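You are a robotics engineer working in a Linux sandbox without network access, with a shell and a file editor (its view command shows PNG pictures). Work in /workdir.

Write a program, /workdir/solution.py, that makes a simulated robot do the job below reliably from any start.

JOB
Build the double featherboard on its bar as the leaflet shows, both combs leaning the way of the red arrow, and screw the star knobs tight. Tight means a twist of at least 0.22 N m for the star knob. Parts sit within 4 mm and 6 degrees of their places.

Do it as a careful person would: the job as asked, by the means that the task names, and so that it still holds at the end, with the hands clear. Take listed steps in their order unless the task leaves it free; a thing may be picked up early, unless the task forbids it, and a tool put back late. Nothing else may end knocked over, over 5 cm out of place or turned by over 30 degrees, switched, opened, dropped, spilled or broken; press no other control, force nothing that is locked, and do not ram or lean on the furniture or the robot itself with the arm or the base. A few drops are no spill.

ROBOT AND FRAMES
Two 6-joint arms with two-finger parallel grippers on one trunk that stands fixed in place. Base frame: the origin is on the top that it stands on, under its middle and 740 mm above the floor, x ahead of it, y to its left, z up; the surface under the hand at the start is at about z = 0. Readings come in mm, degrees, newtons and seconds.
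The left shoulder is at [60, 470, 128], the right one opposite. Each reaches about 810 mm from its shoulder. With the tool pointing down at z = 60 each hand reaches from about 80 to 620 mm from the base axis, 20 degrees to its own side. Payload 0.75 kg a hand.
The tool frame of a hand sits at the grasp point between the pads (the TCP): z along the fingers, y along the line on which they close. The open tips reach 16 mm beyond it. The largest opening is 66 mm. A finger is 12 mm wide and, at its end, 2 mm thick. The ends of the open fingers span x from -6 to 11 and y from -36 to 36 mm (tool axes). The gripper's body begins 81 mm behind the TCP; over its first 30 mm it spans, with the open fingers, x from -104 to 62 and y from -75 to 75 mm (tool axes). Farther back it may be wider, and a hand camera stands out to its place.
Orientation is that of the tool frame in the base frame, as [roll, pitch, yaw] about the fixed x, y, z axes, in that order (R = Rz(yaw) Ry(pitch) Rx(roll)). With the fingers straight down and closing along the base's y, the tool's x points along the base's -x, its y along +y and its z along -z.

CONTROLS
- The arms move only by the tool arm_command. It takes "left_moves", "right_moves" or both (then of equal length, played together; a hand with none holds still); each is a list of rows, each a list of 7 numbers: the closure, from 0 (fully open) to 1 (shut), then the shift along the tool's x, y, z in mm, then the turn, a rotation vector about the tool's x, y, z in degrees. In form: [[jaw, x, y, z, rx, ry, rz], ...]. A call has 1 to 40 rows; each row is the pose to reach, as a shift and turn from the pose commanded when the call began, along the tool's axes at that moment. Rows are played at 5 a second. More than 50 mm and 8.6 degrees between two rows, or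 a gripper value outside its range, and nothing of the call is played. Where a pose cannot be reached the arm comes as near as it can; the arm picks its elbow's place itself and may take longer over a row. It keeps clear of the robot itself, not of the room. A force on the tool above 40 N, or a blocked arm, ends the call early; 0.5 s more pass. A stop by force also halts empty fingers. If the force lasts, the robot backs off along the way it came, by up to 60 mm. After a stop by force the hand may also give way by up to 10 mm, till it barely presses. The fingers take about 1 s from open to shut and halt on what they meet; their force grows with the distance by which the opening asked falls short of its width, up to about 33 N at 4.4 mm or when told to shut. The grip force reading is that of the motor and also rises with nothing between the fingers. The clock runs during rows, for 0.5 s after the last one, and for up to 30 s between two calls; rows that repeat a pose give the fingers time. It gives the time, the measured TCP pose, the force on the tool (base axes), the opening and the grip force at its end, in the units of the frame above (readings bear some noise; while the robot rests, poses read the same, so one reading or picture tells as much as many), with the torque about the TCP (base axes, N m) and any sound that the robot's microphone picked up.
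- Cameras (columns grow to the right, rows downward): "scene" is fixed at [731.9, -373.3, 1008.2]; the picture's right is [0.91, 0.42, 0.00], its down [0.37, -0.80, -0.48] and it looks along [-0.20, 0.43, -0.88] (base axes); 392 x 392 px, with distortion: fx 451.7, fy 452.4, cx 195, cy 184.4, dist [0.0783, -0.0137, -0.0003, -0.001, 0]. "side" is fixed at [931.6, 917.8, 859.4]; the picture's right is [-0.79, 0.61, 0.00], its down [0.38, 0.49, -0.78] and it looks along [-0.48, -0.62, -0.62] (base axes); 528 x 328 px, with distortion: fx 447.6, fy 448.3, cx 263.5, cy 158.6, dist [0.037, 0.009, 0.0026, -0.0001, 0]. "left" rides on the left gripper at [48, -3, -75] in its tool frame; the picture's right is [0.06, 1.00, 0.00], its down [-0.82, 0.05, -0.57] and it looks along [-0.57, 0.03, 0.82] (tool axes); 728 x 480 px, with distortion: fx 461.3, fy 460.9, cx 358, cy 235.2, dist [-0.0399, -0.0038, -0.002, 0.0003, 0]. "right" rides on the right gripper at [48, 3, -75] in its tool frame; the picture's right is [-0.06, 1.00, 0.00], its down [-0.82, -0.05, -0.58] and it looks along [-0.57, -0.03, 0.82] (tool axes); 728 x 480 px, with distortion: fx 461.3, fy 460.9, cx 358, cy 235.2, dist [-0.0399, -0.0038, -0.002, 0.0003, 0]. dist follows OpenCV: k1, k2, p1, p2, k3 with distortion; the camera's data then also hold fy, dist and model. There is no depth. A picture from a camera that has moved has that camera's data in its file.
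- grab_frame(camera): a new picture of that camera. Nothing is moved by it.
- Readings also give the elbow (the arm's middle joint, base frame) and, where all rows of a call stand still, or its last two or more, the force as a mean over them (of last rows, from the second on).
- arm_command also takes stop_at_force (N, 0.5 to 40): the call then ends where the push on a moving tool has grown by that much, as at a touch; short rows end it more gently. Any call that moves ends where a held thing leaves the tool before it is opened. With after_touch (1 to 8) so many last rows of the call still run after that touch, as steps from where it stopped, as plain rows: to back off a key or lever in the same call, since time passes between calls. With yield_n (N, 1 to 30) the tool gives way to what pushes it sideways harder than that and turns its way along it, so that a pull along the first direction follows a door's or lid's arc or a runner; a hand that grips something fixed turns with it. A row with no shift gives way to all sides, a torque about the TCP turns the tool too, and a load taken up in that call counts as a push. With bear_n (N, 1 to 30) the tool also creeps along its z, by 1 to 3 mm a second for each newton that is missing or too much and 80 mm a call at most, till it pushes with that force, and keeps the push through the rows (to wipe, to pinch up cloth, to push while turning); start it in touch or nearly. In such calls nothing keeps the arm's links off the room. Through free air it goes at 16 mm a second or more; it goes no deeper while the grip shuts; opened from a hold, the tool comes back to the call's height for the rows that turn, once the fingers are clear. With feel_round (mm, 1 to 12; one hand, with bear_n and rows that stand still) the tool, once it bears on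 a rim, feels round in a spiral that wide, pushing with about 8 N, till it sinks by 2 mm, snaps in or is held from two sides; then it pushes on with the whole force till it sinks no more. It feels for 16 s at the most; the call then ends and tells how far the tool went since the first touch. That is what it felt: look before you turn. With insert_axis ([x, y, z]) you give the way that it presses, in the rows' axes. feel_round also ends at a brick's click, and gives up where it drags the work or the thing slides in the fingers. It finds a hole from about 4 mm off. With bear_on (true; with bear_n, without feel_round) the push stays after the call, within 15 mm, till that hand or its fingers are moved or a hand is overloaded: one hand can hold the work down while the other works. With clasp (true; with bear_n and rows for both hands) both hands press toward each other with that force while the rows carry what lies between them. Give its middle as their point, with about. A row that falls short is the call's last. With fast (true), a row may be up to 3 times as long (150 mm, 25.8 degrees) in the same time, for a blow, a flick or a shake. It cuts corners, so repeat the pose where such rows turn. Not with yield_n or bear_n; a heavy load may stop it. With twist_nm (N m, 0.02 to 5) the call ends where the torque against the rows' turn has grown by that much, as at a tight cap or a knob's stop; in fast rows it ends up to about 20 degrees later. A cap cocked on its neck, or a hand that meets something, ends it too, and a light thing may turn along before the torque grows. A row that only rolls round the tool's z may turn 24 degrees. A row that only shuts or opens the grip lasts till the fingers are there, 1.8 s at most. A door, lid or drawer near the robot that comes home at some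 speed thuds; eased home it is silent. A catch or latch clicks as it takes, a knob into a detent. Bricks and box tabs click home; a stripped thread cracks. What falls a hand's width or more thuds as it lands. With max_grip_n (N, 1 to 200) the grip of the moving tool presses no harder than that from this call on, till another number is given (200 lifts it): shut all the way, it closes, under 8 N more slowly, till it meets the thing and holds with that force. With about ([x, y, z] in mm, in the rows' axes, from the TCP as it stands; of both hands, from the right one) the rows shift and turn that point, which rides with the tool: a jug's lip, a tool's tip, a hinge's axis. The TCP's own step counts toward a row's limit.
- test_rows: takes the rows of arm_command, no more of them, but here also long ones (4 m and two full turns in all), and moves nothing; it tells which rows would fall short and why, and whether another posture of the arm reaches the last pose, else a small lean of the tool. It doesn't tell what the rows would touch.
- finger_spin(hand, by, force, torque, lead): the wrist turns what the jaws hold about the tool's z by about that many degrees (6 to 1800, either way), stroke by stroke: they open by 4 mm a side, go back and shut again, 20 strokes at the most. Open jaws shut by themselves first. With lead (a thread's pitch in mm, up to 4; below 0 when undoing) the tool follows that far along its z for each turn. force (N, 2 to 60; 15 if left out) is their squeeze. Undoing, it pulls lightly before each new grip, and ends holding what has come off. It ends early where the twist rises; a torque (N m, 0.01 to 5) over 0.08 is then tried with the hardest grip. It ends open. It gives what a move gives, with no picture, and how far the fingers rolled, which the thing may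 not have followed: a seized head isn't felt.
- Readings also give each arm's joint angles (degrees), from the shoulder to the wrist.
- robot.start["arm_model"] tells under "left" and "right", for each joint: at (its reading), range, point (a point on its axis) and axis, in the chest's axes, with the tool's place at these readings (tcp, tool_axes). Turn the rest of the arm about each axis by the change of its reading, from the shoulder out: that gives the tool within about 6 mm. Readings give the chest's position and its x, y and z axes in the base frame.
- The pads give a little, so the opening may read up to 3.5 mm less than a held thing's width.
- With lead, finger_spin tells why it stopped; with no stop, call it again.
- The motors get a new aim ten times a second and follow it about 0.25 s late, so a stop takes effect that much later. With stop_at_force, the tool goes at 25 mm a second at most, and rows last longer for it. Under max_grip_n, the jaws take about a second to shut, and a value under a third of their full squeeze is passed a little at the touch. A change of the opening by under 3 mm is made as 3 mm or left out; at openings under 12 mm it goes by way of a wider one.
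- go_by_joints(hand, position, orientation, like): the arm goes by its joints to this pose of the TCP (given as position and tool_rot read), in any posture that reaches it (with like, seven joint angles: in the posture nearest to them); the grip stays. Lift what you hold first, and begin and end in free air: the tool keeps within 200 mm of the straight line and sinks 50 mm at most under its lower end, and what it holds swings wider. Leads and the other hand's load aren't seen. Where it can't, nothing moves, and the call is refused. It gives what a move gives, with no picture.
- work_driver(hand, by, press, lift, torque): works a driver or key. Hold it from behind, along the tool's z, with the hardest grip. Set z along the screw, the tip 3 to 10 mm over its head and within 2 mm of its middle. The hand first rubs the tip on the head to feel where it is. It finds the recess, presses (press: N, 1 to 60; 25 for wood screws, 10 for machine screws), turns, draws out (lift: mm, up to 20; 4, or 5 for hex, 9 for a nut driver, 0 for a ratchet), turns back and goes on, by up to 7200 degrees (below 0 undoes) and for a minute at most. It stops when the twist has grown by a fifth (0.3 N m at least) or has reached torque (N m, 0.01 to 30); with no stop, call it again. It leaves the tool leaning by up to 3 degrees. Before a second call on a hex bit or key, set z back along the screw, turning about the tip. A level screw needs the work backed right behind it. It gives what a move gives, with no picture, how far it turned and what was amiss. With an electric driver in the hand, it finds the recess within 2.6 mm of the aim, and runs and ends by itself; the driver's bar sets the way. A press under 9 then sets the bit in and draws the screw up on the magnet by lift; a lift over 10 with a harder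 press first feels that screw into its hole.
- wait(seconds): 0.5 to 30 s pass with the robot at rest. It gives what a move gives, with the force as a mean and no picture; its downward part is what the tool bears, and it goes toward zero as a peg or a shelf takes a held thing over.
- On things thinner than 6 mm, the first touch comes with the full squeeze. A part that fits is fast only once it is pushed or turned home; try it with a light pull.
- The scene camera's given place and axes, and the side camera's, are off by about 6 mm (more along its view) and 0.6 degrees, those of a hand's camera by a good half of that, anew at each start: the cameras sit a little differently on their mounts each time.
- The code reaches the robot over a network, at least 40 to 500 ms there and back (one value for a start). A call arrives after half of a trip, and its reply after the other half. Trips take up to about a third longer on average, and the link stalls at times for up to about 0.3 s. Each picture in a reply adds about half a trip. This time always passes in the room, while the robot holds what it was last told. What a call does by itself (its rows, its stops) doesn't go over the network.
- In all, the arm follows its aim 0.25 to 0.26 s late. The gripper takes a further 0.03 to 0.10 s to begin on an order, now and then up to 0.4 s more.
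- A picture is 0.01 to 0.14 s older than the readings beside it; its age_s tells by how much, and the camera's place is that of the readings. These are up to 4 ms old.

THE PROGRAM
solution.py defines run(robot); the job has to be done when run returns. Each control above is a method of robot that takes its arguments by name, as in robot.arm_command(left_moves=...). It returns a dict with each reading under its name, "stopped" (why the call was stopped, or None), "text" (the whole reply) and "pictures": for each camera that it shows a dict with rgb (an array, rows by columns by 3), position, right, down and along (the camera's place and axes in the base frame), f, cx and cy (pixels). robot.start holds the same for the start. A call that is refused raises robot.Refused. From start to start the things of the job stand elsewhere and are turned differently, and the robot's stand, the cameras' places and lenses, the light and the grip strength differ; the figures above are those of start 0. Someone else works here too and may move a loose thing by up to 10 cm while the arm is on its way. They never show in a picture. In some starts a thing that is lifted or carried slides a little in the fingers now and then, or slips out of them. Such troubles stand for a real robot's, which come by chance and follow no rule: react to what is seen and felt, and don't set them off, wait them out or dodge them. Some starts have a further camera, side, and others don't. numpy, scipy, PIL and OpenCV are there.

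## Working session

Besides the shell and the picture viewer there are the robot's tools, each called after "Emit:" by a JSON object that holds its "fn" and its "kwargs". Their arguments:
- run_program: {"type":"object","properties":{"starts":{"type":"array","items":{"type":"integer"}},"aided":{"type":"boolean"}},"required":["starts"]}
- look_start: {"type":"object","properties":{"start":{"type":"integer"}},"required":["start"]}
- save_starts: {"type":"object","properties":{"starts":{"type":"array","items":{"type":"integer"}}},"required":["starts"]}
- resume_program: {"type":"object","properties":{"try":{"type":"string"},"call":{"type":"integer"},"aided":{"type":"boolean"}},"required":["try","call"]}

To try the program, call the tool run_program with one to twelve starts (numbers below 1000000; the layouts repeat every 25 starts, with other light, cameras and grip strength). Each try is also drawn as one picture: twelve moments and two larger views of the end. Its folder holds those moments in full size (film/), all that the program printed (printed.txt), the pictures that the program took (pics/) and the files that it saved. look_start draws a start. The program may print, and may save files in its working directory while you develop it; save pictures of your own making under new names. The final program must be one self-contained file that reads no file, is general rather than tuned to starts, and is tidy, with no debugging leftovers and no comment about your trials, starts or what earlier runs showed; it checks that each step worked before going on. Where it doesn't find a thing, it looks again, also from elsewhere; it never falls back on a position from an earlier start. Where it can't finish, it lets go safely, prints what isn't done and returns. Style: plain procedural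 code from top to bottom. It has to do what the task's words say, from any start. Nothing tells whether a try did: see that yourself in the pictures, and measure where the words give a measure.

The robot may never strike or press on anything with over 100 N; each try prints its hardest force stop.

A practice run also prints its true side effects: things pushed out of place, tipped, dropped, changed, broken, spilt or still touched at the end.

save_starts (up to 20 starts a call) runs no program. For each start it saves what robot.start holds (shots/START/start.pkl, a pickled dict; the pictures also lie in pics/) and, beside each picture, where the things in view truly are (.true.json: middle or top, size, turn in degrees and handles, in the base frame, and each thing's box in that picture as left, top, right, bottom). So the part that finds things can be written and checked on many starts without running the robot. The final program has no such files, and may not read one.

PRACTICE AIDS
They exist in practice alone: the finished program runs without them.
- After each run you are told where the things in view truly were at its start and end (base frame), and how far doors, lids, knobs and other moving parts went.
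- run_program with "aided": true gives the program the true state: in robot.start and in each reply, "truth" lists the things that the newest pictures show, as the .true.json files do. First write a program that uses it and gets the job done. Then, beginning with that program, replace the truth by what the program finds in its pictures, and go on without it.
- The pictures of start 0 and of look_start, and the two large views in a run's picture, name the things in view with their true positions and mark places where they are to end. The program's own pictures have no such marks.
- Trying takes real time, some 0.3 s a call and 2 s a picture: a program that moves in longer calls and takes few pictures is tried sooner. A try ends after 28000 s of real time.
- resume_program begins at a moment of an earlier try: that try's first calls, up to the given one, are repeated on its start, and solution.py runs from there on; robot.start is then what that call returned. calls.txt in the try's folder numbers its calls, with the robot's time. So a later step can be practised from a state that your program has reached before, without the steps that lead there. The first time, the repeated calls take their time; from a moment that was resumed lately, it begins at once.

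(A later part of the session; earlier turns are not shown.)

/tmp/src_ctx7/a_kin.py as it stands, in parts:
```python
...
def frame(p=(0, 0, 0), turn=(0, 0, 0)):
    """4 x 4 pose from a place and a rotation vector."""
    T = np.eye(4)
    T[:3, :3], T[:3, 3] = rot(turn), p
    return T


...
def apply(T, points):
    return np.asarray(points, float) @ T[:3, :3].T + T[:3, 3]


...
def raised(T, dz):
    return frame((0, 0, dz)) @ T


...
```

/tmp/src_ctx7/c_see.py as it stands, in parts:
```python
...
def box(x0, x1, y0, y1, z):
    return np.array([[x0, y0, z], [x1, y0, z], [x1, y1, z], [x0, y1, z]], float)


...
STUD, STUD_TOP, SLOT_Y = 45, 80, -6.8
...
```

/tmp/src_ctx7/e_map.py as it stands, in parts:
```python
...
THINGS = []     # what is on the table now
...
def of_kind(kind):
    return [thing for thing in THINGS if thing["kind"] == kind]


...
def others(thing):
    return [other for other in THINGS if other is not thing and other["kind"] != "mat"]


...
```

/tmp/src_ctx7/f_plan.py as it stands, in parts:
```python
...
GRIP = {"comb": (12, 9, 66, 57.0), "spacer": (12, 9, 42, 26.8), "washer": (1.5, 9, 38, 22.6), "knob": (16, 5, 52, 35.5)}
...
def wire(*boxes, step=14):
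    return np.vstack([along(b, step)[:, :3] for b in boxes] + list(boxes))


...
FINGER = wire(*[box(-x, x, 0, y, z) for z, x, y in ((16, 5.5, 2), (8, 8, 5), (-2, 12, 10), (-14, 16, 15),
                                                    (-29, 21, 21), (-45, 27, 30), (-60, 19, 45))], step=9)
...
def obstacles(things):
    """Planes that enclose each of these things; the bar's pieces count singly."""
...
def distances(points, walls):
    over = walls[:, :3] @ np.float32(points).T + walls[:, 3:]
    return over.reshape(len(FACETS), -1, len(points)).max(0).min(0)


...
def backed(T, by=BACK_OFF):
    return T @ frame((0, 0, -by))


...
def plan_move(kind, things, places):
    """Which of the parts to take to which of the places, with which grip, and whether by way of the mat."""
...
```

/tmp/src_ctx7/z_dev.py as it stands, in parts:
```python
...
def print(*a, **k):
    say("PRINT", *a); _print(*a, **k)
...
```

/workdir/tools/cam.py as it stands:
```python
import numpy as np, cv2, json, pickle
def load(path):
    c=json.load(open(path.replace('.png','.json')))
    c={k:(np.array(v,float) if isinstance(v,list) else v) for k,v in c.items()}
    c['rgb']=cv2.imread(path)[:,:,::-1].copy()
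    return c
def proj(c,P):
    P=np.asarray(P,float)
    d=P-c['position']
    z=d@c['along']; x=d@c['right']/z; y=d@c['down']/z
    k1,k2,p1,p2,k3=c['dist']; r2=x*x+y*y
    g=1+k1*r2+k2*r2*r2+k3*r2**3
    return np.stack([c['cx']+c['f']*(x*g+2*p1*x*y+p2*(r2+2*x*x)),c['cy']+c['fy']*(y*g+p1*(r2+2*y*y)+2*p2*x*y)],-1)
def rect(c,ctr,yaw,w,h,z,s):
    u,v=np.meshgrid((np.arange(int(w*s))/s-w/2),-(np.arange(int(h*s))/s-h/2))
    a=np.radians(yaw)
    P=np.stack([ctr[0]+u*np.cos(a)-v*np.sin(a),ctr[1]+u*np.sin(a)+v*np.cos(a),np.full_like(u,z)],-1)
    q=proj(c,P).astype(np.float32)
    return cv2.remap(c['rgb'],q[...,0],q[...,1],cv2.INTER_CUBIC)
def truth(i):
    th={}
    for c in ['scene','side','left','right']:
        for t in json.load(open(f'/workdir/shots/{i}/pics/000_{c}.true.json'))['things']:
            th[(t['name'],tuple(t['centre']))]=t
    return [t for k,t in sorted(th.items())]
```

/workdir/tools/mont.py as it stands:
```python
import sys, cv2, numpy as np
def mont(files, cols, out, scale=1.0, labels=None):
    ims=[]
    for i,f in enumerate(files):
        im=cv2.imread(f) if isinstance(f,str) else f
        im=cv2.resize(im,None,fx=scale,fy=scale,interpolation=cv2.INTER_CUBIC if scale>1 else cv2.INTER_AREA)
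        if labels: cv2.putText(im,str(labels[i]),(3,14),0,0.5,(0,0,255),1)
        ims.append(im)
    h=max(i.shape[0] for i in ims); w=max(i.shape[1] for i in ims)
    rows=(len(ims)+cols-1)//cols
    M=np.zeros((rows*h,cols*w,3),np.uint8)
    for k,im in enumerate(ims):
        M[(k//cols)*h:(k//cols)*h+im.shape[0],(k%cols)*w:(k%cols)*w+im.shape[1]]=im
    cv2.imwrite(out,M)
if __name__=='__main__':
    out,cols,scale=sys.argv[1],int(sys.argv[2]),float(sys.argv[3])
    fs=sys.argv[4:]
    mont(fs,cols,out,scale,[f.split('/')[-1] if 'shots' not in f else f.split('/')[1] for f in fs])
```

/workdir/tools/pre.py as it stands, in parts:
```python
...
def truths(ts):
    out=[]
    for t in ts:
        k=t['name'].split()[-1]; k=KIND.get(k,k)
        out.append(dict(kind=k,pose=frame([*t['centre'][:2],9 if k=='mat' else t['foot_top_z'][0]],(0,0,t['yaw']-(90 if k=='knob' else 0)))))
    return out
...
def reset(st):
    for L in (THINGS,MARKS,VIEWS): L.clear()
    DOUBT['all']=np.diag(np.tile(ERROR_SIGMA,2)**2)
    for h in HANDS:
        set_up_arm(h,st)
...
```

View /workdir/runs/040_start213/film.png

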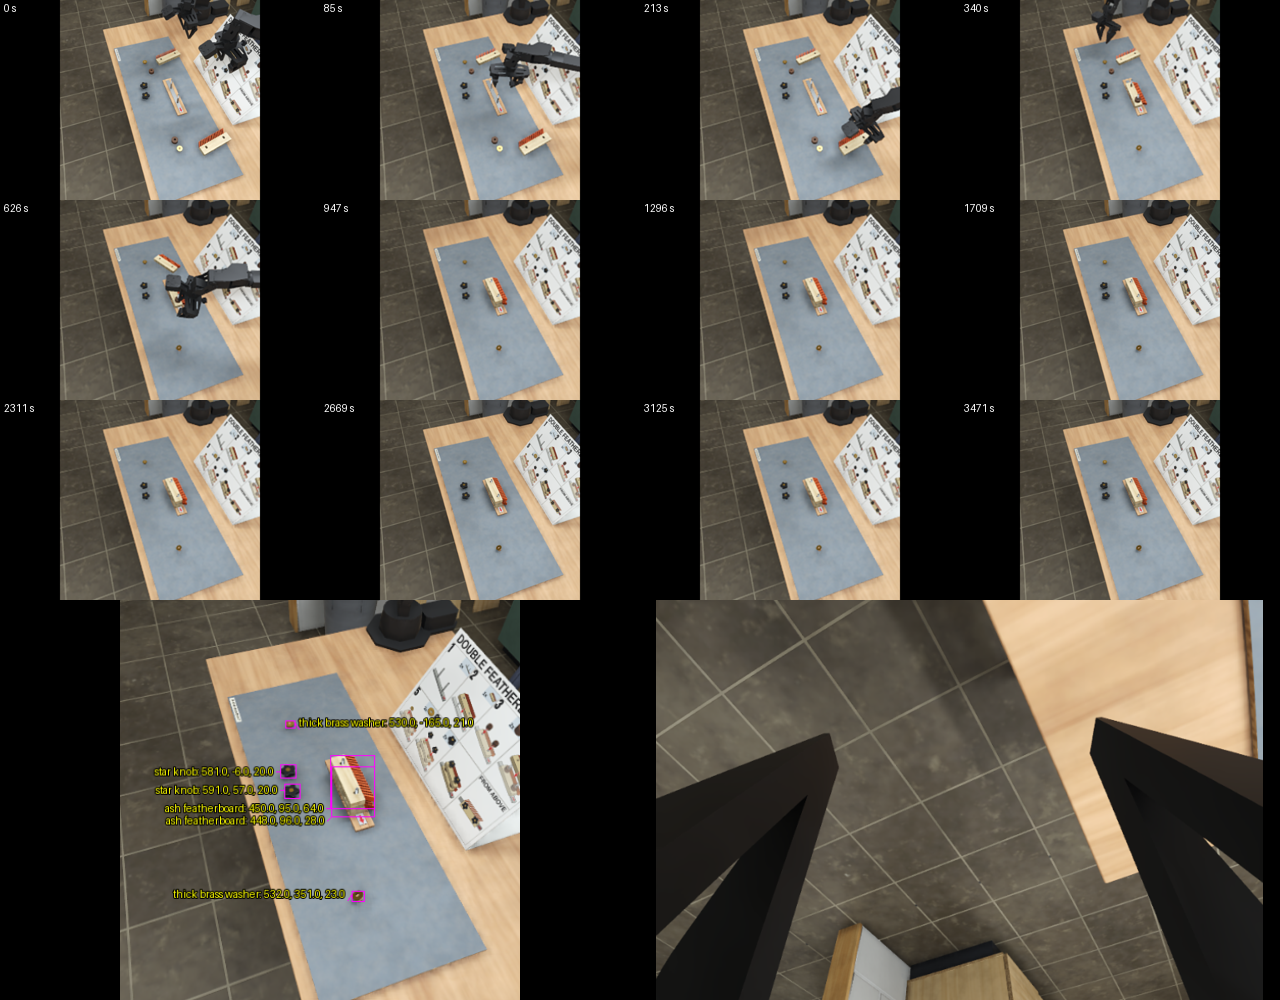

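```bash
cd /workdir && cp solution.py /tmp/solution_v040.py && ls runs/040_start213 && ls runs/040_start213/pics | wc -l && ls runs/040_start213/pics | grep png | tr '\n' ' ' | cut -c1-3000; grep -n -i "left the tool" runs/040_start213/calls.txt | head; head -5 runs/040_start213/calls.txt | cut -c1-300
```

```text
calls.txt
film
film.png
pics
printed.txt
solution.py
510
000_left.png 000_right.png 000_scene.png 000_side.png 003_scene.png 007_left.png 011_left.png 015_left.png 019_left.png 023_left.png 029_left.png 033_left.png 037_left.png 041_left.png 045_left.png 049_left.png 057_right.png 061_right.png 065_right.png 068_right.png 072_right.png 076_right.png 079_right.png 083_right.png 086_right.png 090_right.png 093_right.png 1000_side.png 1004_left.png 1007_left.png 1010_left.png 1015_right.png 101_left.png 1021_left.png 1024_left.png 1027_left.png 1032_right.png 1039_left.png 1042_left.png 1045_left.png 1050_right.png 1056_left.png 1059_left.png 1062_left.png 1067_right.png 1074_left.png 1077_left.png 1080_left.png 1083_left.png 1086_left.png 1093_right.png 1100_left.png 1103_left.png 1106_left.png 1113_right.png 1121_left.png 1124_scene.png 1128_left.png 1131_left.png 1134_left.png 1136_side.png 1140_left.png 1143_left.png 1146_left.png 1151_right.png 1157_left.png 1160_left.png 1163_left.png 1168_right.png 1175_left.png 1178_left.png 1181_left.png 1186_right.png 118_left.png 1192_left.png 1195_left.png 1198_left.png 1203_right.png 1209_left.png 1212_left.png 1215_left.png 124_left.png 129_left.png 141_left.png 148_left.png 152_left.png 168_left.png 173_left.png 178_left.png 186_left.png 193_left.png 200_right.png 216_right.png 220_right.png 225_right.png 236_right.png 243_right.png 247_right.png 262_right.png 275_left.png 278_left.png 285_right.png 292_left.png 296_scene.png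 300_right.png 303_right.png 307_right.png 310_right.png 325_right.png 329_right.png 341_right.png 349_left.png 364_left.png 369_left.png 374_left.png 389_left.png 405_left.png 413_left.png 419_left.png 423_left.png 426_left.png 430_left.png 433_left.png 435_scene.png 439_left.png 442_left.png 445_left.png 447_side.png 451_left.png 455_left.png 458_left.png 463_right.png 470_left.png 473_left.png 476_left.png 481_right.png 488_left.png 491_left.png 494_left.png 500_right.png 506_left.png 509_left.png 512_left.png 518_right.png 524_left.png 527_left.png 531_left.png 534_left.png 537_left.png 544_right.png 552_left.png 555_left.png 558_left.png 566_right.png 573_left.png 576_scene.png 580_left.png 583_left.png 586_left.png 588_side.png 592_left.png 595_left.png 598_left.png 604_right.png 610_left.png 613_left.png 616_left.png 622_right.png 628_left.png 631_left.png 634_left.png 639_right.png 646_left.png 649_left.png 652_left.png 657_right.png 664_left.png 667_left.png 670_left.png 673_left.png 676_left.png 683_right.png 691_left.png 694_left.png 697_left.png 704_right.png 712_left.png 715_scene.png 719_left.png 722_left.png 725_left.png 727_side.png 731_left.png 734_left.png 737_left.png 742_right.png 749_left.png 752_left.png 755_left.png 760_right.png 766_left.png 769_left.png 772_left.png 778_right.png 784_left.png 787_left.png 790_left.png 795_right.png 802_left.png 805_left.png 808_left.png 811_left.png 814_left.png 821_right.png 828_left.png 831_left.png 834_left.png 842_right.png 849_left.png 852_scene.png 856_left.png 859_left.pn
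1 2.2 s go_by_joints
2 4.4 s go_by_joints
3 4.5 s grab_frame
4 11.0 s arm_command
5 11.9 s arm_command
```

```bash
cd /workdir && sed -n 100,200p runs/040_start213/calls.txt | awk '{printf "%s %s %s | ", $1,$2,$4}' ; echo; python3 - <<'E'
import cv2,numpy as np
d='/workdir/runs/040_start213/pics/'
names=['101_left','148_left','152_left','168_left','173_left','423_left']
ims=[cv2.imread(d+n+'.png') for n in names]
for n,i in zip(names,ims): cv2.putText(i,n,(5,25),0,0.9,(0,255,255),2)
out=np.vstack([np.hstack(ims[k:k+2]) for k in (0,2,4)])
cv2.imwrite('/workdir/view/s213.png',out)
E
```

```text
100 240.6 arm_command | 101 241.6 arm_command | 102 242.4 arm_command | 103 243.3 arm_command | 104 243.4 grab_frame | 105 244.5 arm_command | 106 245.3 arm_command | 107 246.1 arm_command | 108 246.8 arm_command | 109 248.0 arm_command | 110 249.2 arm_command | 111 250.2 arm_command | 112 253.3 arm_command | 113 256.5 arm_command | 114 257.5 arm_command | 115 257.6 grab_frame | 116 262.5 arm_command | 117 263.9 arm_command | 118 265.3 arm_command | 119 266.4 arm_command | 120 267.4 arm_command | 121 267.5 grab_frame | 122 270.1 arm_command | 123 276.4 arm_command | 124 277.4 arm_command | 125 277.5 grab_frame | 126 278.6 arm_command | 127 279.6 arm_command | 128 280.5 arm_command | 129 281.3 arm_command | 130 282.1 arm_command | 131 283.1 arm_command | 132 284.1 arm_command | 133 285.0 arm_command | 134 285.9 arm_command | 135 286.9 arm_command | 136 287.9 arm_command | 137 289.8 arm_command | 138 291.6 arm_command | 139 292.6 arm_command | 140 292.6 grab_frame | 141 297.3 arm_command | 142 298.5 arm_command | 143 299.5 arm_command | 144 299.5 grab_frame | 145 301.0 arm_command | 146 302.0 arm_command | 147 302.9 arm_command | 148 303.9 arm_command | 149 304.0 grab_frame | 150 305.6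 arm_command | 151 306.4 arm_command | 152 307.1 arm_command | 153 307.9 arm_command | 154 309.1 arm_command | 155 310.3 arm_command | 156 311.2 arm_command | 157 311.3 grab_frame | 158 315.8 arm_command | 159 317.2 arm_command | 160 318.7 arm_command | 161 319.9 arm_command | 162 320.9 arm_command | 163 321.0 grab_frame | 164 322.8 arm_command | 165 331.4 arm_command | 166 340.0 arm_command | 167 342.5 arm_command | 168 343.5 arm_command | 169 343.6 grab_frame | 170 344.7 arm_command | 171 345.7 arm_command | 172 346.7 arm_command | 173 347.6 arm_command | 174 348.6 arm_command | 175 349.8 arm_command | 176 350.8 arm_command | 177 351.5 arm_command | 178 352.5 arm_command | 179 353.3 arm_command | 180 354.1 arm_command | 181 356.0 arm_command | 182 357.8 arm_command | 183 358.8 arm_command | 184 358.9 grab_frame | 185 363.6 arm_command | 186 364.8 arm_command | 187 365.7 arm_command | 188 365.8 grab_frame | 189 366.8 arm_command | 190 367.5 arm_command | 191 368.5 arm_command | 192 369.5 arm_command | 193 369.6 grab_frame | 194 370.7 arm_command | 195 371.4 arm_command | 196 372.2 arm_command | 197 373.0 arm_command | 198 374.2 arm_command | 199 375.4 arm_command | 200 376.3 arm_command | 
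```

View /workdir/view/s213.png

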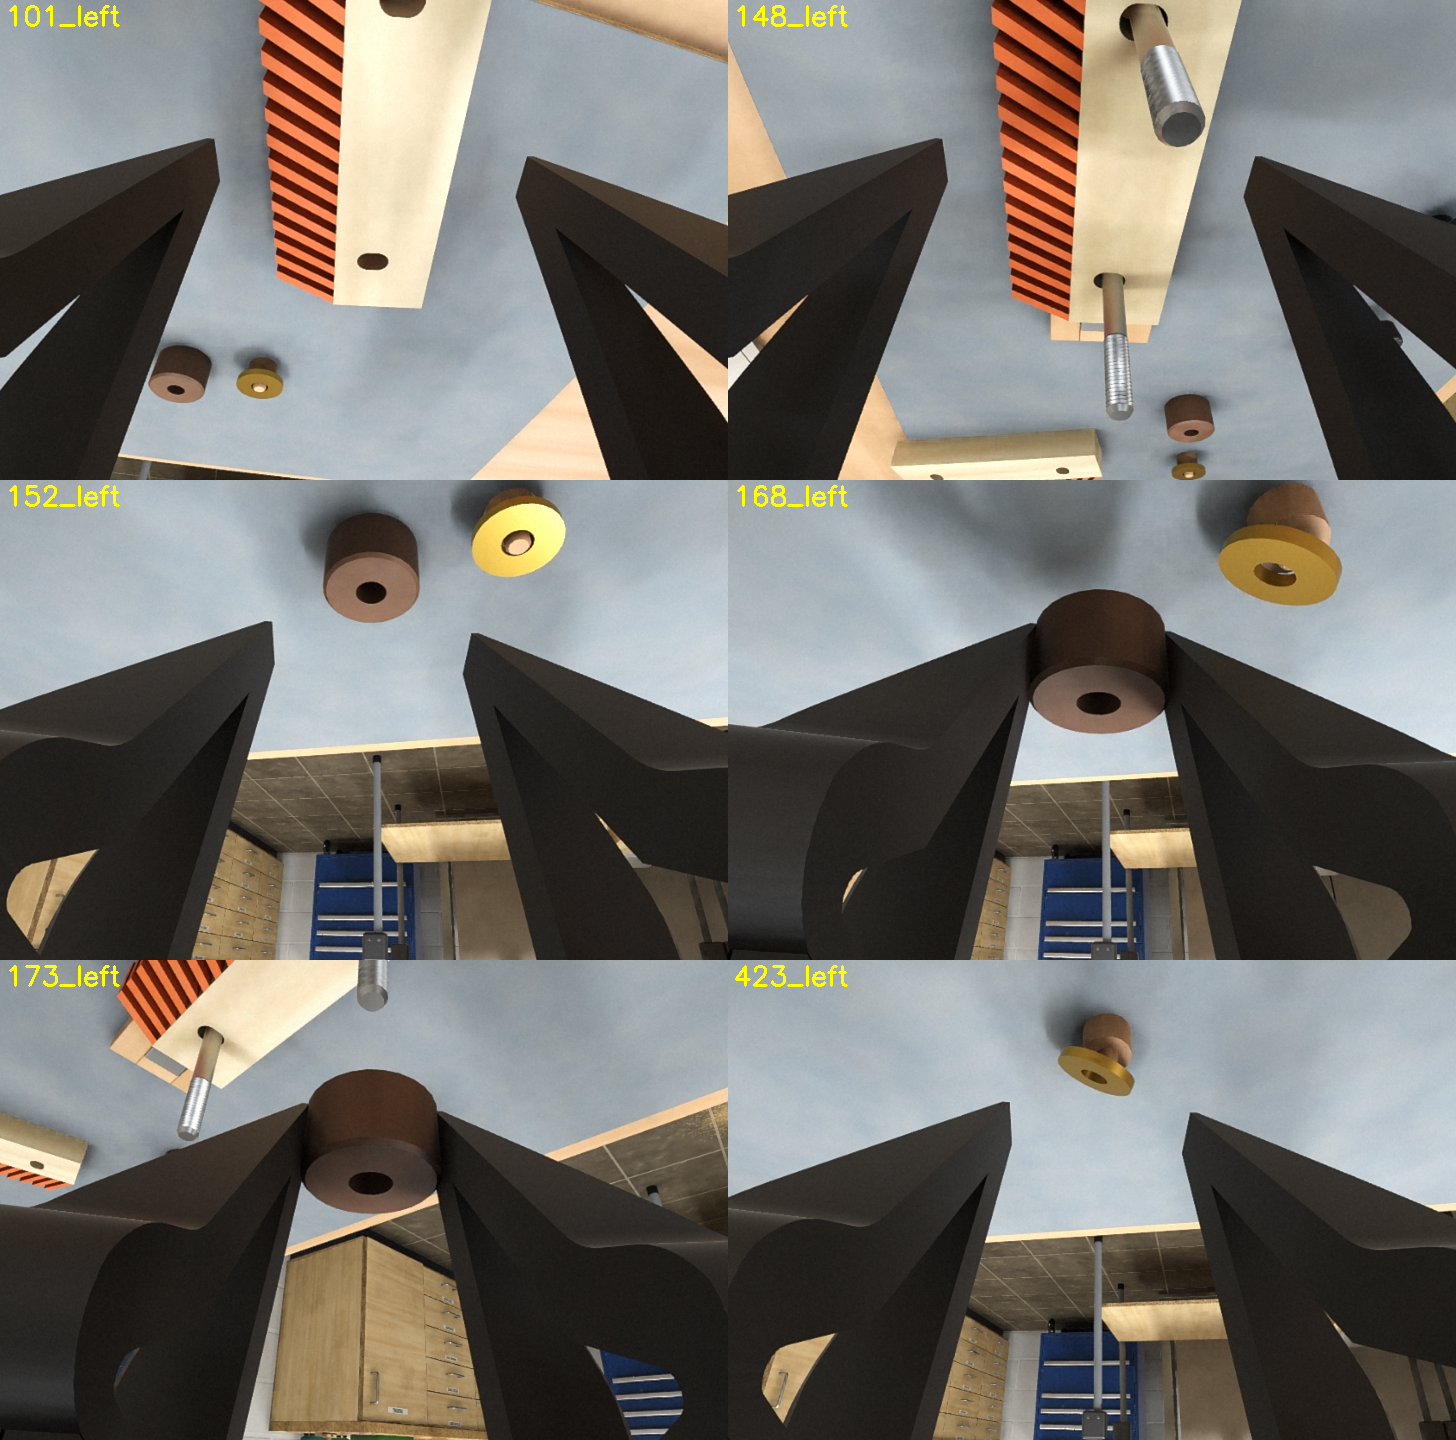

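```bash
cd /workdir && cat runs/040_start213/pics/152_left.json; echo; cat runs/040_start213/pics/168_left.json; echo; cat src/z_dev.py; cat tools/d5.py | head -60; ls shots | head -50
```

```text
{"position": [437.9, 328.8, 126.2], "right": [0.2882, 0.9561, 0.0524], "down": [0.4273, -0.1774, 0.8865], "along": [0.8569, -0.2331, -0.4597], "f": 461.3, "cx": 358.0, "cy": 235.2, "fy": 460.9, "dist": [-0.0399, -0.0038, -0.002, 0.0003, 0], "model": "radial", "age_s": 0.033}
{"position": [457.0, 323.8, 99.4], "right": [0.2926, 0.9549, 0.0515], "down": [0.4297, -0.1793, 0.885], "along": [0.8542, -0.2368, -0.4627], "f": 461.3, "cx": 358.0, "cy": 235.2, "fy": 460.9, "dist": [-0.0399, -0.0038, -0.002, 0.0003, 0], "model": "radial", "age_s": 0.043}


# ================================================================ development wrapper (not part of the final file)
import pickle, time, traceback
np.set_printoptions(precision=2, suppress=True, linewidth=220)
LOG, TAPE, NOW, REC = [], [], {"t": 0, "truth": []}, []
def say(*a):
    LOG.append("%6.1f #%d " % (NOW["t"], len(TAPE)) + " ".join(str(np.round(x, 2)) if isinstance(x, (float, np.floating)) else str(x) for x in a))
class Tap:
    def __init__(s, r): s.r, s.start, s.Refused = r, r.start, r.Refused
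    def __getattr__(s, name):
        def call(**k):
            try: out = getattr(s.r, name)(**k)
            except s.Refused as e:
                say("REFUSED", name, e); TAPE.append((name, k, e)); raise
            keep = dict(out)
            keep["pictures"] = {c: dict(p, rgb=cv2.imencode(".png", p["rgb"])[1]) for c, p in out.get("pictures", {}).items()}
            TAPE.append((name, k, keep)); NOW["t"] = out.get("time_s", NOW["t"])
            if "truth" in out: NOW["truth"] = out["truth"]
            if out.get("stopped"): say("STOPPED", out["stopped"])
            txt = out.get("text", "")
            for line in txt.splitlines():
                if any(w in line.lower() for w in ("sound", "heard", "short", "thud", "click")): say("TEXT", line[:200])
            return out
        return call
def hook(name, before=None, after=None):
    f = globals()[name]
    def g(*a, **k):
        if before: before(*a, **k)
        r = f(*a, **k)
        if after: after(r, *a, **k)
        return r
    globals()[name] = g
def rec(s):
    if REC: REC[-1].append(s)
def F(h): return np.array(ARM[h]["reply"][h + "_wrist_force"]).round(1)
def sight_done(r, pic, t, *a):
    if len(REC[-1]) == 1: REC.pop()
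    elif not r: REC[-1].append("X")
def flush(tag):
    say(tag, " | ".join(" ".join(r) for r in REC)); REC.clear()
def truth_gap(kind, P):
    names = {"comb": "featherboard"}
    ts = [t for t in NOW["truth"] if t["name"].endswith(names.get(kind, kind))]
    if not ts: return ""
    t = min(ts, key=lambda t: np.linalg.norm(np.array(t["centre"]) - P[:3, 3]))
    return "truth %s yaw %s tilt %s z %s" % (t["centre"], t["yaw"], t["tilt"], t["foot_top_z"])
hook("sight", lambda pic, t, *a: REC.append([t["kind"][:2] + ("*" if "place" in t else "")]), sight_done)
hook("by_colour", after=lambda r, *a: rec("c-" if r is None else "c+"))
hook("fit_edges", after=lambda r, *a: rec("f%.2f" % (r["share"] if r else -1)))
hook("surprise", after=lambda r, *a: rec("u%d" % r))
hook("sight_all", lambda pic: REC.clear(), lambda r, pic: flush("   look %s" % pic["view"]["hand"][0]))
hook("add_from", after=lambda r, pic, kind, h: say("  add_from", kind, None if r is None else (r["pose"][:3, 3].round(), round(bearing(r["pose"][:3, 0])))))
hook("plan_move", after=lambda p, kind, *a: say("PLAN", kind, p["hand"], "lean", round(np.degrees(np.arccos(-p["grip"][2, 2]))), "at", p["thing"]["pose"][:3, 3], "to", p["to"][:3, 3], "stop" * (p["place"] is None)))
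hook("plan_righting", after=lambda p, t: say("PLAN", t["kind"], p["hand"], "lean", round(np.degrees(np.arccos(-p["grip"][2, 2]))), "RIGHTING at", t["pose"][:3, 3], "axis", t["pose"][:3, 2], "to", to_bar(p["to"])[:3, 3], to_bar(p["to"])[:3, 2]))
def lie_after(r, pic, t):
    sh = sorted([x for x in REC[0] if x[0] == "f"])[-4:] if REC else []
    say("  lie", r, t["pose"][:3, 3], "tilt", round(np.degrees(np.arccos(min(1, t["pose"][2, 2])))), "az", round(bearing(t["pose"][:3, 2])), sh, REC[1:], truth_gap(t["kind"], t["pose"])); REC.clear()
hook("sight_lie", lambda pics, t: (REC.clear(), REC.append(["lie"])), lie_after)
hook("plan_strokes", after=lambda p, k: say("STROKES", p))
hook("close_in", after=lambda r, robot, h, T: say("  close_in miss", (where(h) - T)[:3, 3], "offset", r, F(h)))
hook("set_jaw", after=lambda r, robot, h, o, *a: o == 0 and say("  shut", ARM[h]["width"], ARM[h]["reply"][h + "_grasp_force"], F(h)))
def load_before(robot, h): NOW["load"] = ARM[h]["load"]["pose"]
def look_after(r, robot, h): REC.clear(); REC.append(["load"])
hook("look", after=look_after)
def load_after(r, robot, h):
    shares = REC[-1][1:] or ["f0"]; REC.clear()
    say("  load", gap_between(NOW["load"], ARM[h]["load"]["pose"]), shares[:2], len(shares), max(shares), "w", ARM[h]["width"], "in bar", in_bar(load_pose(h))[:3, 3], "tilt", rotvec(load_pose(h)[:3, :3] @ rot((0, 0, -bearing(load_pose(h)[:3, 0]))))[:2], truth_gap(ARM[h]["load"]["kind"], load_pose(h)))
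hook("check_load", load_before, load_after)
def studs_before(robot, h, S): NOW["S"], NOW["trace"] = S, []
def follow_after(r, robot, h, qs):
    if NOW.get("S") is not None: NOW["trace"].append((in_bar(load_pose(h))[:3, 3] - [*NOW["S"][:2, 3], STUD_TOP]).round(1))
def studs_after(r, robot, h, S):
    say("  studs", r, *NOW["trace"][5:], F(h)); NOW["S"] = None
hook("follow", after=follow_after)
hook("find_studs", studs_before, studs_after)
def tip_after(r, pic):
    say("  tip", of_kind("bar")[0].get("play"), len(REC[-1]) if REC else "", max(REC[-1]) if REC else ""); REC.clear()
hook("sight_tip", lambda pic: REC.append([""]), tip_after)
hook("slide_on", after=lambda r, robot, h, S: say("  down", (in_bar(load_pose(h)) - S)[:3, 3], F(h)))
hook("sits", after=lambda r, robot, *a: say("FITTED" if r else "NOTFITTED", THINGS[-1]["kind"], in_bar(THINGS[-1]["pose"])[:3, 3], bearing(in_bar(THINGS[-1]["pose"])[:3, 0]), truth_gap(THINGS[-1]["kind"], THINGS[-1]["pose"])))
def twist_after(r, h, foot):
    if NOW.get("tw") != len(TAPE): NOW.setdefault("M", []).append(round(r, 2))
    NOW["tw"] = len(TAPE)
hook("twist", after=twist_after)
def stroke_after(r, robot, h, foot, grip, a, b, idle):
    say("  stroke z", in_bar(frame(foot))[2, 3], round(a - b), "idle", np.median(idle), "M", *NOW.pop("M"), "w", ARM[h]["width"], "off", (where(h) - grip(b))[:3, 3], F(h), r)
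hook("stroke", after=stroke_after)
hook("screw_tight", after=lambda r, robot, k: say("TIGHT", in_bar(k["pose"])[:3, 3], truth_gap("knob", k["pose"])))
hook("visit", lambda robot, t: say("  visit", t["kind"], t["pose"][:3, 3]), lambda r, robot, t: say("  visited", r, t["pose"][:3, 3], truth_gap(t["kind"], t["pose"]), REC))
hook("sweep", lambda robot, k: say("  sweep", k))
hook("survey", after=lambda r, robot: [say("ERR", h, ARM[h]["error"], "\n     sd", np.sqrt(np.diag(DOUBT["all"]))[18 * k:18 * k + 18]) for k, h in enumerate(HANDS)] + [say("  map", t["kind"], t["pose"][:3, 3], bearing(t["pose"][:3, 0]), truth_gap(t["kind"], t["pose"])) for t in THINGS])
_print = print
def print(*a, **k):
    say("PRINT", *a); _print(*a, **k)
_run = run
def run(robot):
    t0 = time.process_time()
    try: _run(Tap(robot))
    except Exception: say(traceback.format_exc()); _print(traceback.format_exc()[-600:])
    say("END cpu", time.process_time() - t0)
    open("log.txt", "w").write("\n".join(LOG) + "\n")
    if not globals().get("REPLAY"): pickle.dump((dict(robot.start), TAPE), open("tape.pkl", "wb"))
# righting planner on fallen parts: d5.py KIND N
import sys; KIND_,N_=sys.argv[1],int(sys.argv[2]); sys.argv=['x',{'knob':'4','spacer':'1'}[KIND_],'1']
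exec(open('/workdir/tools/d4.py').read())
from cam import truth as _t
def job(a):
    kind,t,places=setup(*a); rng=np.random.default_rng(a[0]*77+a[1]); tilt=rng.choice(TILTS[kind][1:]); t0=time.time()
    if a[1]%2==0:
        p0=min([o['pose'] for o in truths(truth(a[0])) if o['kind']==kind],key=lambda P:np.linalg.norm(P-t['pose'])); t['pose']=p0
    t['pose']=frame(t['pose'][:3,3],(0,0,rng.random()*360))@resting(kind,frame(turn=(tilt,0,0))); P=t['pose']; o=[]
    far=min(np.linalg.norm((P[:3,3]-ARM[h]['shoulder'])[:2]) for h in HANDS)
    try:
        for k in range(5):
            if upright(t['pose']): plan_move(kind,[t],places); return a,tilt,far,o,time.time()-t0,1
            p=plan_righting(t); t['pose']=to_bar(p['to']); o.append('%s%.0f/%.0f'%(p['hand'][0],np.degrees(np.arccos(-p['grip'][2,2])),0))
            if t["pose"][2,2]<-.5 and kind=="spacer": t["pose"]=frame((*t["pose"][:2,3],9))
    except RuntimeError as e: o.append(str(e)[:16])
    return a,tilt,far,o+[P[:2,3].round(),round(wrap(bearing(P[:3,2])-bearing(P[:3,3]-ARM[nearest_first(P[:3,3])[0]]['shoulder'])))],time.time()-t0,0
from multiprocessing import Pool
R=list(Pool(2).imap(job,[(i,k) for i in range(25) for k in range(N_)]))
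for tilt in TILTS[KIND_][1:]:
    r=[x for x in R if x[1]==tilt]; print(tilt,sum(x[5] for x in r),'of',len(r),'max time %.1f'%max(x[4] for x in r),[' '.join(x[3]) for x in r if x[5]][:7])
    for x in r:
        if not x[5]: print('     ',x[0],round(x[2]),*x[3])
0
1
10
11
12
13
14
15
16
17
18
19
2
20
21
22
23
24
3
4
5
6
7
8
9
```

```bash
cd /workdir && cat tools/d4.py; echo ------; cat tools/d1.py; echo -----; cat tools/pre.py; echo -----; cat /tmp/ed.py; ls tools
```

```text
# planner under displaced parts: d4.py KIND
exec(open('/workdir/tools/pre.py').read())
from cam import truth
LV=[("comb", 9.6,9.6), ("spacer", 27.6,27.6), ("comb", 45.6,45.6), ("washer", 63.6,74.5), ("knob", 66.3,74)]
STEP=int(sys.argv[1]); N=int(sys.argv[2])
def setup(i,k):
    st=pickle.load(open(f'shots/{i}/start.pkl','rb')); reset(st); rng=np.random.default_rng(1000*i+k)
    for t in truths(truth(i)): THINGS.append(t)
    bar=of_kind('bar')[0]['pose']; of_kind('leaflet')[0]['pose']=shifted(of_kind('leaflet')[0]['pose'],[*rng.normal(0,5,2),0])
    for kind,z,zr in LV[:STEP]:
        for x in ((0,) if kind=='comb' else (STUD,-STUD)):
            L=loose(kind); t=L[rng.integers(len(L))]
            if kind=='washer': THINGS.append(dict(kind='peg',pose=frame((*t['pose'][:2,3],9))))
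            t['pose']=bar@frame((x,-SLOT_Y*(kind=='comb'),z)); t['place']=1
    kind,z,zr=LV[STEP]; places=[frame((x,-SLOT_Y*(kind=='comb'),zr)) for x in ((0,) if kind=='comb' else (STUD,-STUD))]
    if len(places)==2:
        L=loose(kind); t=L[rng.integers(2)]; S=places.pop(int((rng.random()<.85)==(t["pose"][1,3]<bar[1,3]))); t['pose']=bar@raised(S,z-zr); t['place']=1
    t=loose(kind)[0]; mat=of_kind('mat')[0]['pose']
    while 1:
        a=rng.random()*360; P=shifted(turned(t['pose'],[rng.normal(0,15)])[0],rot((0,0,a))[:,0]*rng.uniform(50,100)); P[2,3]=9
        pts=apply(P,outline(kind))
        if (np.abs(apply(inverse(mat),pts)[:,:2])<[430,170]).all() and distances(pts,obstacles(others(t))).min()>5: break
    t['pose']=P
    return kind,t,places
def job(a):
    kind,t,places=setup(*a); P=t['pose']; gap=distances(apply(P,outline(kind)),obstacles(others(t))).min()
    try:
        for k in range(3):
            p=plan_move(kind,[t],places)
            if p['place'] is not None: return a,k,0,P[:2,3],gap
            t['pose']=to_bar(p['to'])
    except RuntimeError: pass
    return a,-1,0,np.r_[P[:2,3],bearing(P[:3,0])].round(),round(gap)
if 'd4.py' in sys.argv[0]:
    from multiprocessing import Pool
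    R=list(Pool(2).imap(job,[(i,k) for i in range(25) for k in range(N)]))
    print(LV[STEP][0],'direct',sum(r[1]==0 for r in R),'stop',sum(r[1]>0 for r in R),'fail',sum(r[1]<0 for r in R))
    for r in R:
        if r[1]<0: print(r[0],r[3],r[4])
------
exec(open('/workdir/tools/pre.py').read())
from cam import truth
LV=[("comb", 9.6,9.6), ("spacer", 27.6,27.6), ("comb", 45.6,45.6), ("washer", 63.6,74.5), ("knob", 66.3,74)]
def job(i):
    st=pickle.load(open(f'shots/{i}/start.pkl','rb')); reset(st); t0=time.time()
    for t in truths(truth(i)): THINGS.append(t)
    bar=of_kind('bar')[0]['pose']; out=[]
    lean=lambda G:round(np.degrees(np.arccos(-G[2,2])))
    for kind,z,zr in LV:
        places=[frame((x,-SLOT_Y*(kind=='comb'),zr)) for x in ((0,) if kind=='comb' else (STUD,-STUD))]; s=kind[0]+':'
        for k in range(6):
            if not places: break
            try: p=plan_move(kind,[t for t in of_kind(kind) if 'built' not in t],places)
            except RuntimeError: s+='FAIL'; break
            s+='%s%d/%.0f%s'%(p['hand'][0],lean(p['grip']),0,' ' if p['place'] is not None else '>'); p['thing']['pose']=bar@p['to']
            if p['place'] is not None:
                p['thing']['built']=1; places=[S for S in places if S is not p['place']]
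                if kind=='knob':
                    try: h,l,e,w=plan_strokes(p['thing']); s+='[%s%d %d %d]'%(h[0],l,e+w/2-bearing(p['thing']['pose'][:3,3]-ARM[h]['shoulder']),w)
                    except RuntimeError: s+='[FAIL]'
                p['thing']['pose']=raised(p['thing']['pose'],z-zr)
        out.append(s)
    return '%2d %.0fs '%(i,time.time()-t0)+' '.join(out)
from multiprocessing import Pool
for r in Pool(2).imap(job,[int(a) for a in sys.argv[1:]] or range(25)): print(r)
-----
import glob,pickle,time,sys
for _f in sorted(glob.glob('/workdir/src/[a-w]_*.py')): exec(compile(open(_f).read(),_f,'exec'))
np.set_printoptions(precision=2,suppress=True,linewidth=200)
sys.path.insert(0,'/workdir/tools')
from mont import mont
DATA=['024_start3']+[f'025_start{i}' for i in range(4,14)]
KIND={'featherboard':'comb','board':'mat'}
def truths(ts):
    out=[]
    for t in ts:
        k=t['name'].split()[-1]; k=KIND.get(k,k)
        out.append(dict(kind=k,pose=frame([*t['centre'][:2],9 if k=='mat' else t['foot_top_z'][0]],(0,0,t['yaw']-(90 if k=='knob' else 0)))))
    return out
def draw(pic,things,s=1,col=(0,255,0),im=None):
    if im is None: im=cv2.resize(pic['rgb'][:,:,::-1],None,fx=s,fy=s,interpolation=cv2.INTER_CUBIC)
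    for p in [apply(t['pose'],so) for t in things for c,so in SOLIDS[t['kind']]]+list(pic['fingers']):
        cv2.polylines(im,[cv2.convexHull(np.clip((pixels(pic,p)+.5)*s,-9000,9000).round().astype(np.int32))],True,col,1)
    return im
def reset(st):
    for L in (THINGS,MARKS,VIEWS): L.clear()
    DOUBT['all']=np.diag(np.tile(ERROR_SIGMA,2)**2)
    for h in HANDS:
        set_up_arm(h,st)
PER={'mat':180,'knob':72,'spacer':1e-9,'washer':1e-9}
def versus(t,tr):
    o=min([o for o in tr if o['kind']==t['kind']],key=lambda o:np.linalg.norm(o['pose'][:3,3]-t['pose'][:3,3]))
    return np.r_[(t['pose']-o['pose'])[:3,3],wrap(bearing(t['pose'][:3,0])-bearing(o['pose'][:3,0]),PER.get(t['kind'],360))]
REC=[]
def trace():
    global seek,fit_edges,surprise,sight
    s0,f0,u0,g0=seek,fit_edges,surprise,sight
    def sight(pic,t,*a,**k):
        REC.append([t['kind'][:2]]); r=g0(pic,t,*a,**k)
        if len(REC[-1])==1: REC.pop()
        elif not r: REC[-1].append('X')
        return r
    def seek(*a,**k):
        r=s0(*a,**k); REC and REC[-1].append('r%d s%.2f'%(np.max(a[3]),r[0])); return r
    def fit_edges(*a,**k):
        r=f0(*a,**k); REC and REC[-1].append('f%.2f'%(r['share'] if r else -1)); return r
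    def surprise(*a):
        r=u0(*a); REC and REC[-1].append('u%d'%r); return r
def flush():
    s=' | '.join(' '.join(r) for r in REC); REC.clear(); return s
def show_fit(pic,kind,T0,fit,heights,s=2):
    im=cv2.resize(pic['rgb'][:,:,::-1],None,fx=s,fy=s,interpolation=cv2.INTER_CUBIC); A=[]
    for T,col in ((T0,(255,0,0)),(fit['pose'] if fit else T0,(0,255,0))):
        at=clear_edges(pic,kind,T,heights)[1]; A+=list(at)
        for x,y in at: cv2.circle(im,(int((x+.5)*s),int((y+.5)*s)),1,col,-1)
    x0,y0=np.maximum((np.min(A,0)-12)*s,0).astype(int); x1,y1=((np.max(A,0)+12)*s).astype(int)
    im=im[y0:y1,x0:x1]; k=min(1,460/max(im.shape[:2]))
    return cv2.resize(im,None,fx=k,fy=k,interpolation=cv2.INTER_AREA)
-----
def sub(p,a,b):
    p='/workdir/src/'+p; s=open(p).read(); assert s.count(a)==1,(p,a,s.count(a)); open(p,'w').write(s.replace(a,b))
def cut(p,a,b,new):
    p='/workdir/src/'+p; s=open(p).read(); i=s.index(a); j=s.index(b,i); open(p,'w').write(s[:i]+new+s[j:])
a1.py
a2.py
a3.py
a4.py
a5.py
a6.py
b1.py
b2.py
bias.py
c1.py
c2.py
c3.py
c4.py
c5.py
c6.py
c7.py
c8.py
c9.py
cam.py
d1.py
d2.py
d3.py
d4.py
d5.py
fit0.py
graball.py
grabload.py
grabpics.py
hover.py
inhand.py
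lib0.py
loadlib.py
mk.sh
mkx.py
mont.py
old.py
plot.py
pre.py
replay.py
state.py
strokes.py
sum.py
t1.py
tape.py
tries.sh
```

```bash
cd /workdir && cat > tools/d6.py <<'E'
# clearance of the planned picks to the neighbours: coarse (planner's) and fine finger model
exec(open('/workdir/tools/pre.py').read())
from cam import truth
LV=[("comb", 9.6,9.6), ("spacer", 27.6,27.6), ("comb", 45.6,45.6), ("washer", 63.6,74.5), ("knob", 66.3,74)]
RINGS=np.array(((16, 5.5, 2), (8, 8, 5), (-2, 12, 10), (-14, 16, 15), (-29, 21, 21), (-45, 27, 30), (-60, 19, 45)))[::-1]
FINE=wire(*[box(-np.interp(z,RINGS[:,0],RINGS[:,1]),np.interp(z,RINGS[:,0],RINGS[:,1]),0,np.interp(z,RINGS[:,0],RINGS[:,2]),z) for z in np.arange(-60,16.1,1)],step=2)
def gaps(T,opening,things,F):
    best=(99,'')
    for o in things:
        if np.linalg.norm((o['pose']-T)[:2,3])>250: continue
        w=obstacles([o]); tips=F+[0,opening/2,0]; tips=np.vstack([tips,tips*[1,-1,1]])
        best=min(best,(min(distances(apply(backed(T,b),tips),w).min() for b in ((0,25) if F is FINGER else (0,10,20,30))),o['kind']))
    return best
def job(i):
    st=pickle.load(open(f'shots/{i}/start.pkl','rb')); reset(st); t0=time.time()
    for t in truths(truth(i)): THINGS.append(t)
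    bar=of_kind('bar')[0]['pose']; out=[]
    lean=lambda G:round(np.degrees(np.arccos(-G[2,2])))
    for kind,z,zr in LV:
        places=[frame((x,-SLOT_Y*(kind=='comb'),zr)) for x in ((0,) if kind=='comb' else (STUD,-STUD))]; s=kind[0]+':'
        for k in range(6):
            if not places: break
            try: p=plan_move(kind,[t for t in of_kind(kind) if 'built' not in t],places)
            except RuntimeError: s+='FAIL'; break
            T=p['thing']['pose']@p['spin']@p['grip']; a,b=[gaps(T,GRIP[kind][2],others(p['thing']),F) for F in (FINGER,FINE)]
            if kind=='washer' and p['thing']['pose'][2,3]>15: THINGS.append(dict(kind='peg',pose=frame((*p['thing']['pose'][:2,3],9))))
            s+='%s%d%s%s'%(p['hand'][0],lean(p['grip']),'(%s %.1f/%.1f)'%(b[1],a[0],b[0]) if b[0]<10 else '',' ' if p['place'] is not None else '>'); p['thing']['pose']=bar@p['to']
            if p['place'] is not None:
                p['thing']['built']=1; places=[S for S in places if S is not p['place']]
                p['thing']['pose']=raised(p['thing']['pose'],z-zr)
        out.append(s)
    return '%2d %.0fs '%(i,time.time()-t0)+' '.join(out)
from multiprocessing import Pool
for r in Pool(2).imap(job,[int(a) for a in sys.argv[1:]] or range(25)): print(r)
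E
OMP_NUM_THREADS=1 timeout 560 python3 tools/d6.py | tee /tmp/d6_before.txt
```

```text
 0 4s c:l15  s:l25 r25(washer 10.5/9.5)  c:r30  w:r25 l25  k:l30 l25 
 1 4s c:l30  s:l25 r30(comb 8.7/8.6)  c:r40  w:l25 r35  k:l40 l30 
 2 4s c:l5  s:l25 r35  c:r5>r40  w:l25 r35  k:r50 l25 
 3 4s c:l30  s:l25 r30  c:r40  w:l25 r35  k:r35 l30 
 4 4s c:l5  s:l25 r35(washer 6.9/6.4)  c:r40  w:l25 r30  k:r35 l25 
 5 5s c:l15>l35  s:l25 r35  c:r15>r40  w:l25 r35  k:r53(comb 10.8/8.6) r35 
 6 4s c:r25  s:l25 r25(washer 10.1/9.9)  c:l15  w:l25 r25  k:l25 r25 
 7 4s c:l15  s:l25(washer 6.8/6.5) r30  c:r15>r40  w:l25 r30  k:l53 l25 
 8 4s c:l25  s:l25 r30  c:r0>r40  w:l25 r35  k:l53 r40 
 9 4s c:r40  s:l25 r30  c:l15  w:l25 r35  k:r56 l40 
10 4s c:l30(spacer 8.2/8.2)  s:l25 r30  c:r40  w:l25 r35  k:r50 r58 
11 4s c:l30  s:l25(washer 4.6/4.4) r35  c:r40  w:l25 r35  k:l45 l25 
12 4s c:l5  s:l25 r30  c:r5>l35  w:l25 r35  k:l45 l25 
13 4s c:l5  s:l25(washer 3.9/0.2) r35  c:r5>r40  w:l25 r35  k:r45 l30 
14 4s c:l35  s:l25 r35(comb 2.9/-0.9)  c:r5>r40  w:l25 r35  k:r56 r35 
15 4s c:r25  s:r25 l35  c:l45  w:r25 l35  k:r45 l35 
16 4s c:l5  s:l25 r35  c:r40  w:l25 r35  k:l25(comb 5.3/3.9) l30 
17 4s c:r40  s:l25(comb 8.5/7.7) r30  c:l15  w:l25 r30  k:l45 r35 
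18 4s c:l5  s:l25 r35(washer 3.0/2.9)  c:r40  w:l25 r35  k:l35 l25 
19 4s c:l30  s:l25 r35  c:r40  w:l25 r35  k:r50(comb 4.5/2.2) l40 
20 4s c:l5  s:l25 r30  c:r15>l35  w:l25 r35  k:r53 l25 
21 4s c:l30  s:l25 r30  c:r40  w:l25 r30  k:l45 l40 
22 5s c:r5>r40  s:l25 r30  c:l15>l25  w:l25 r35  k:l50 r30 
23 4s c:l30  s:l25 r30  c:r15>r40  w:l25 r35  k:l40 r35 
24 4s c:l5  s:l25 r35  c:r5>l35  w:l25 r35  k:r53 l40 
```

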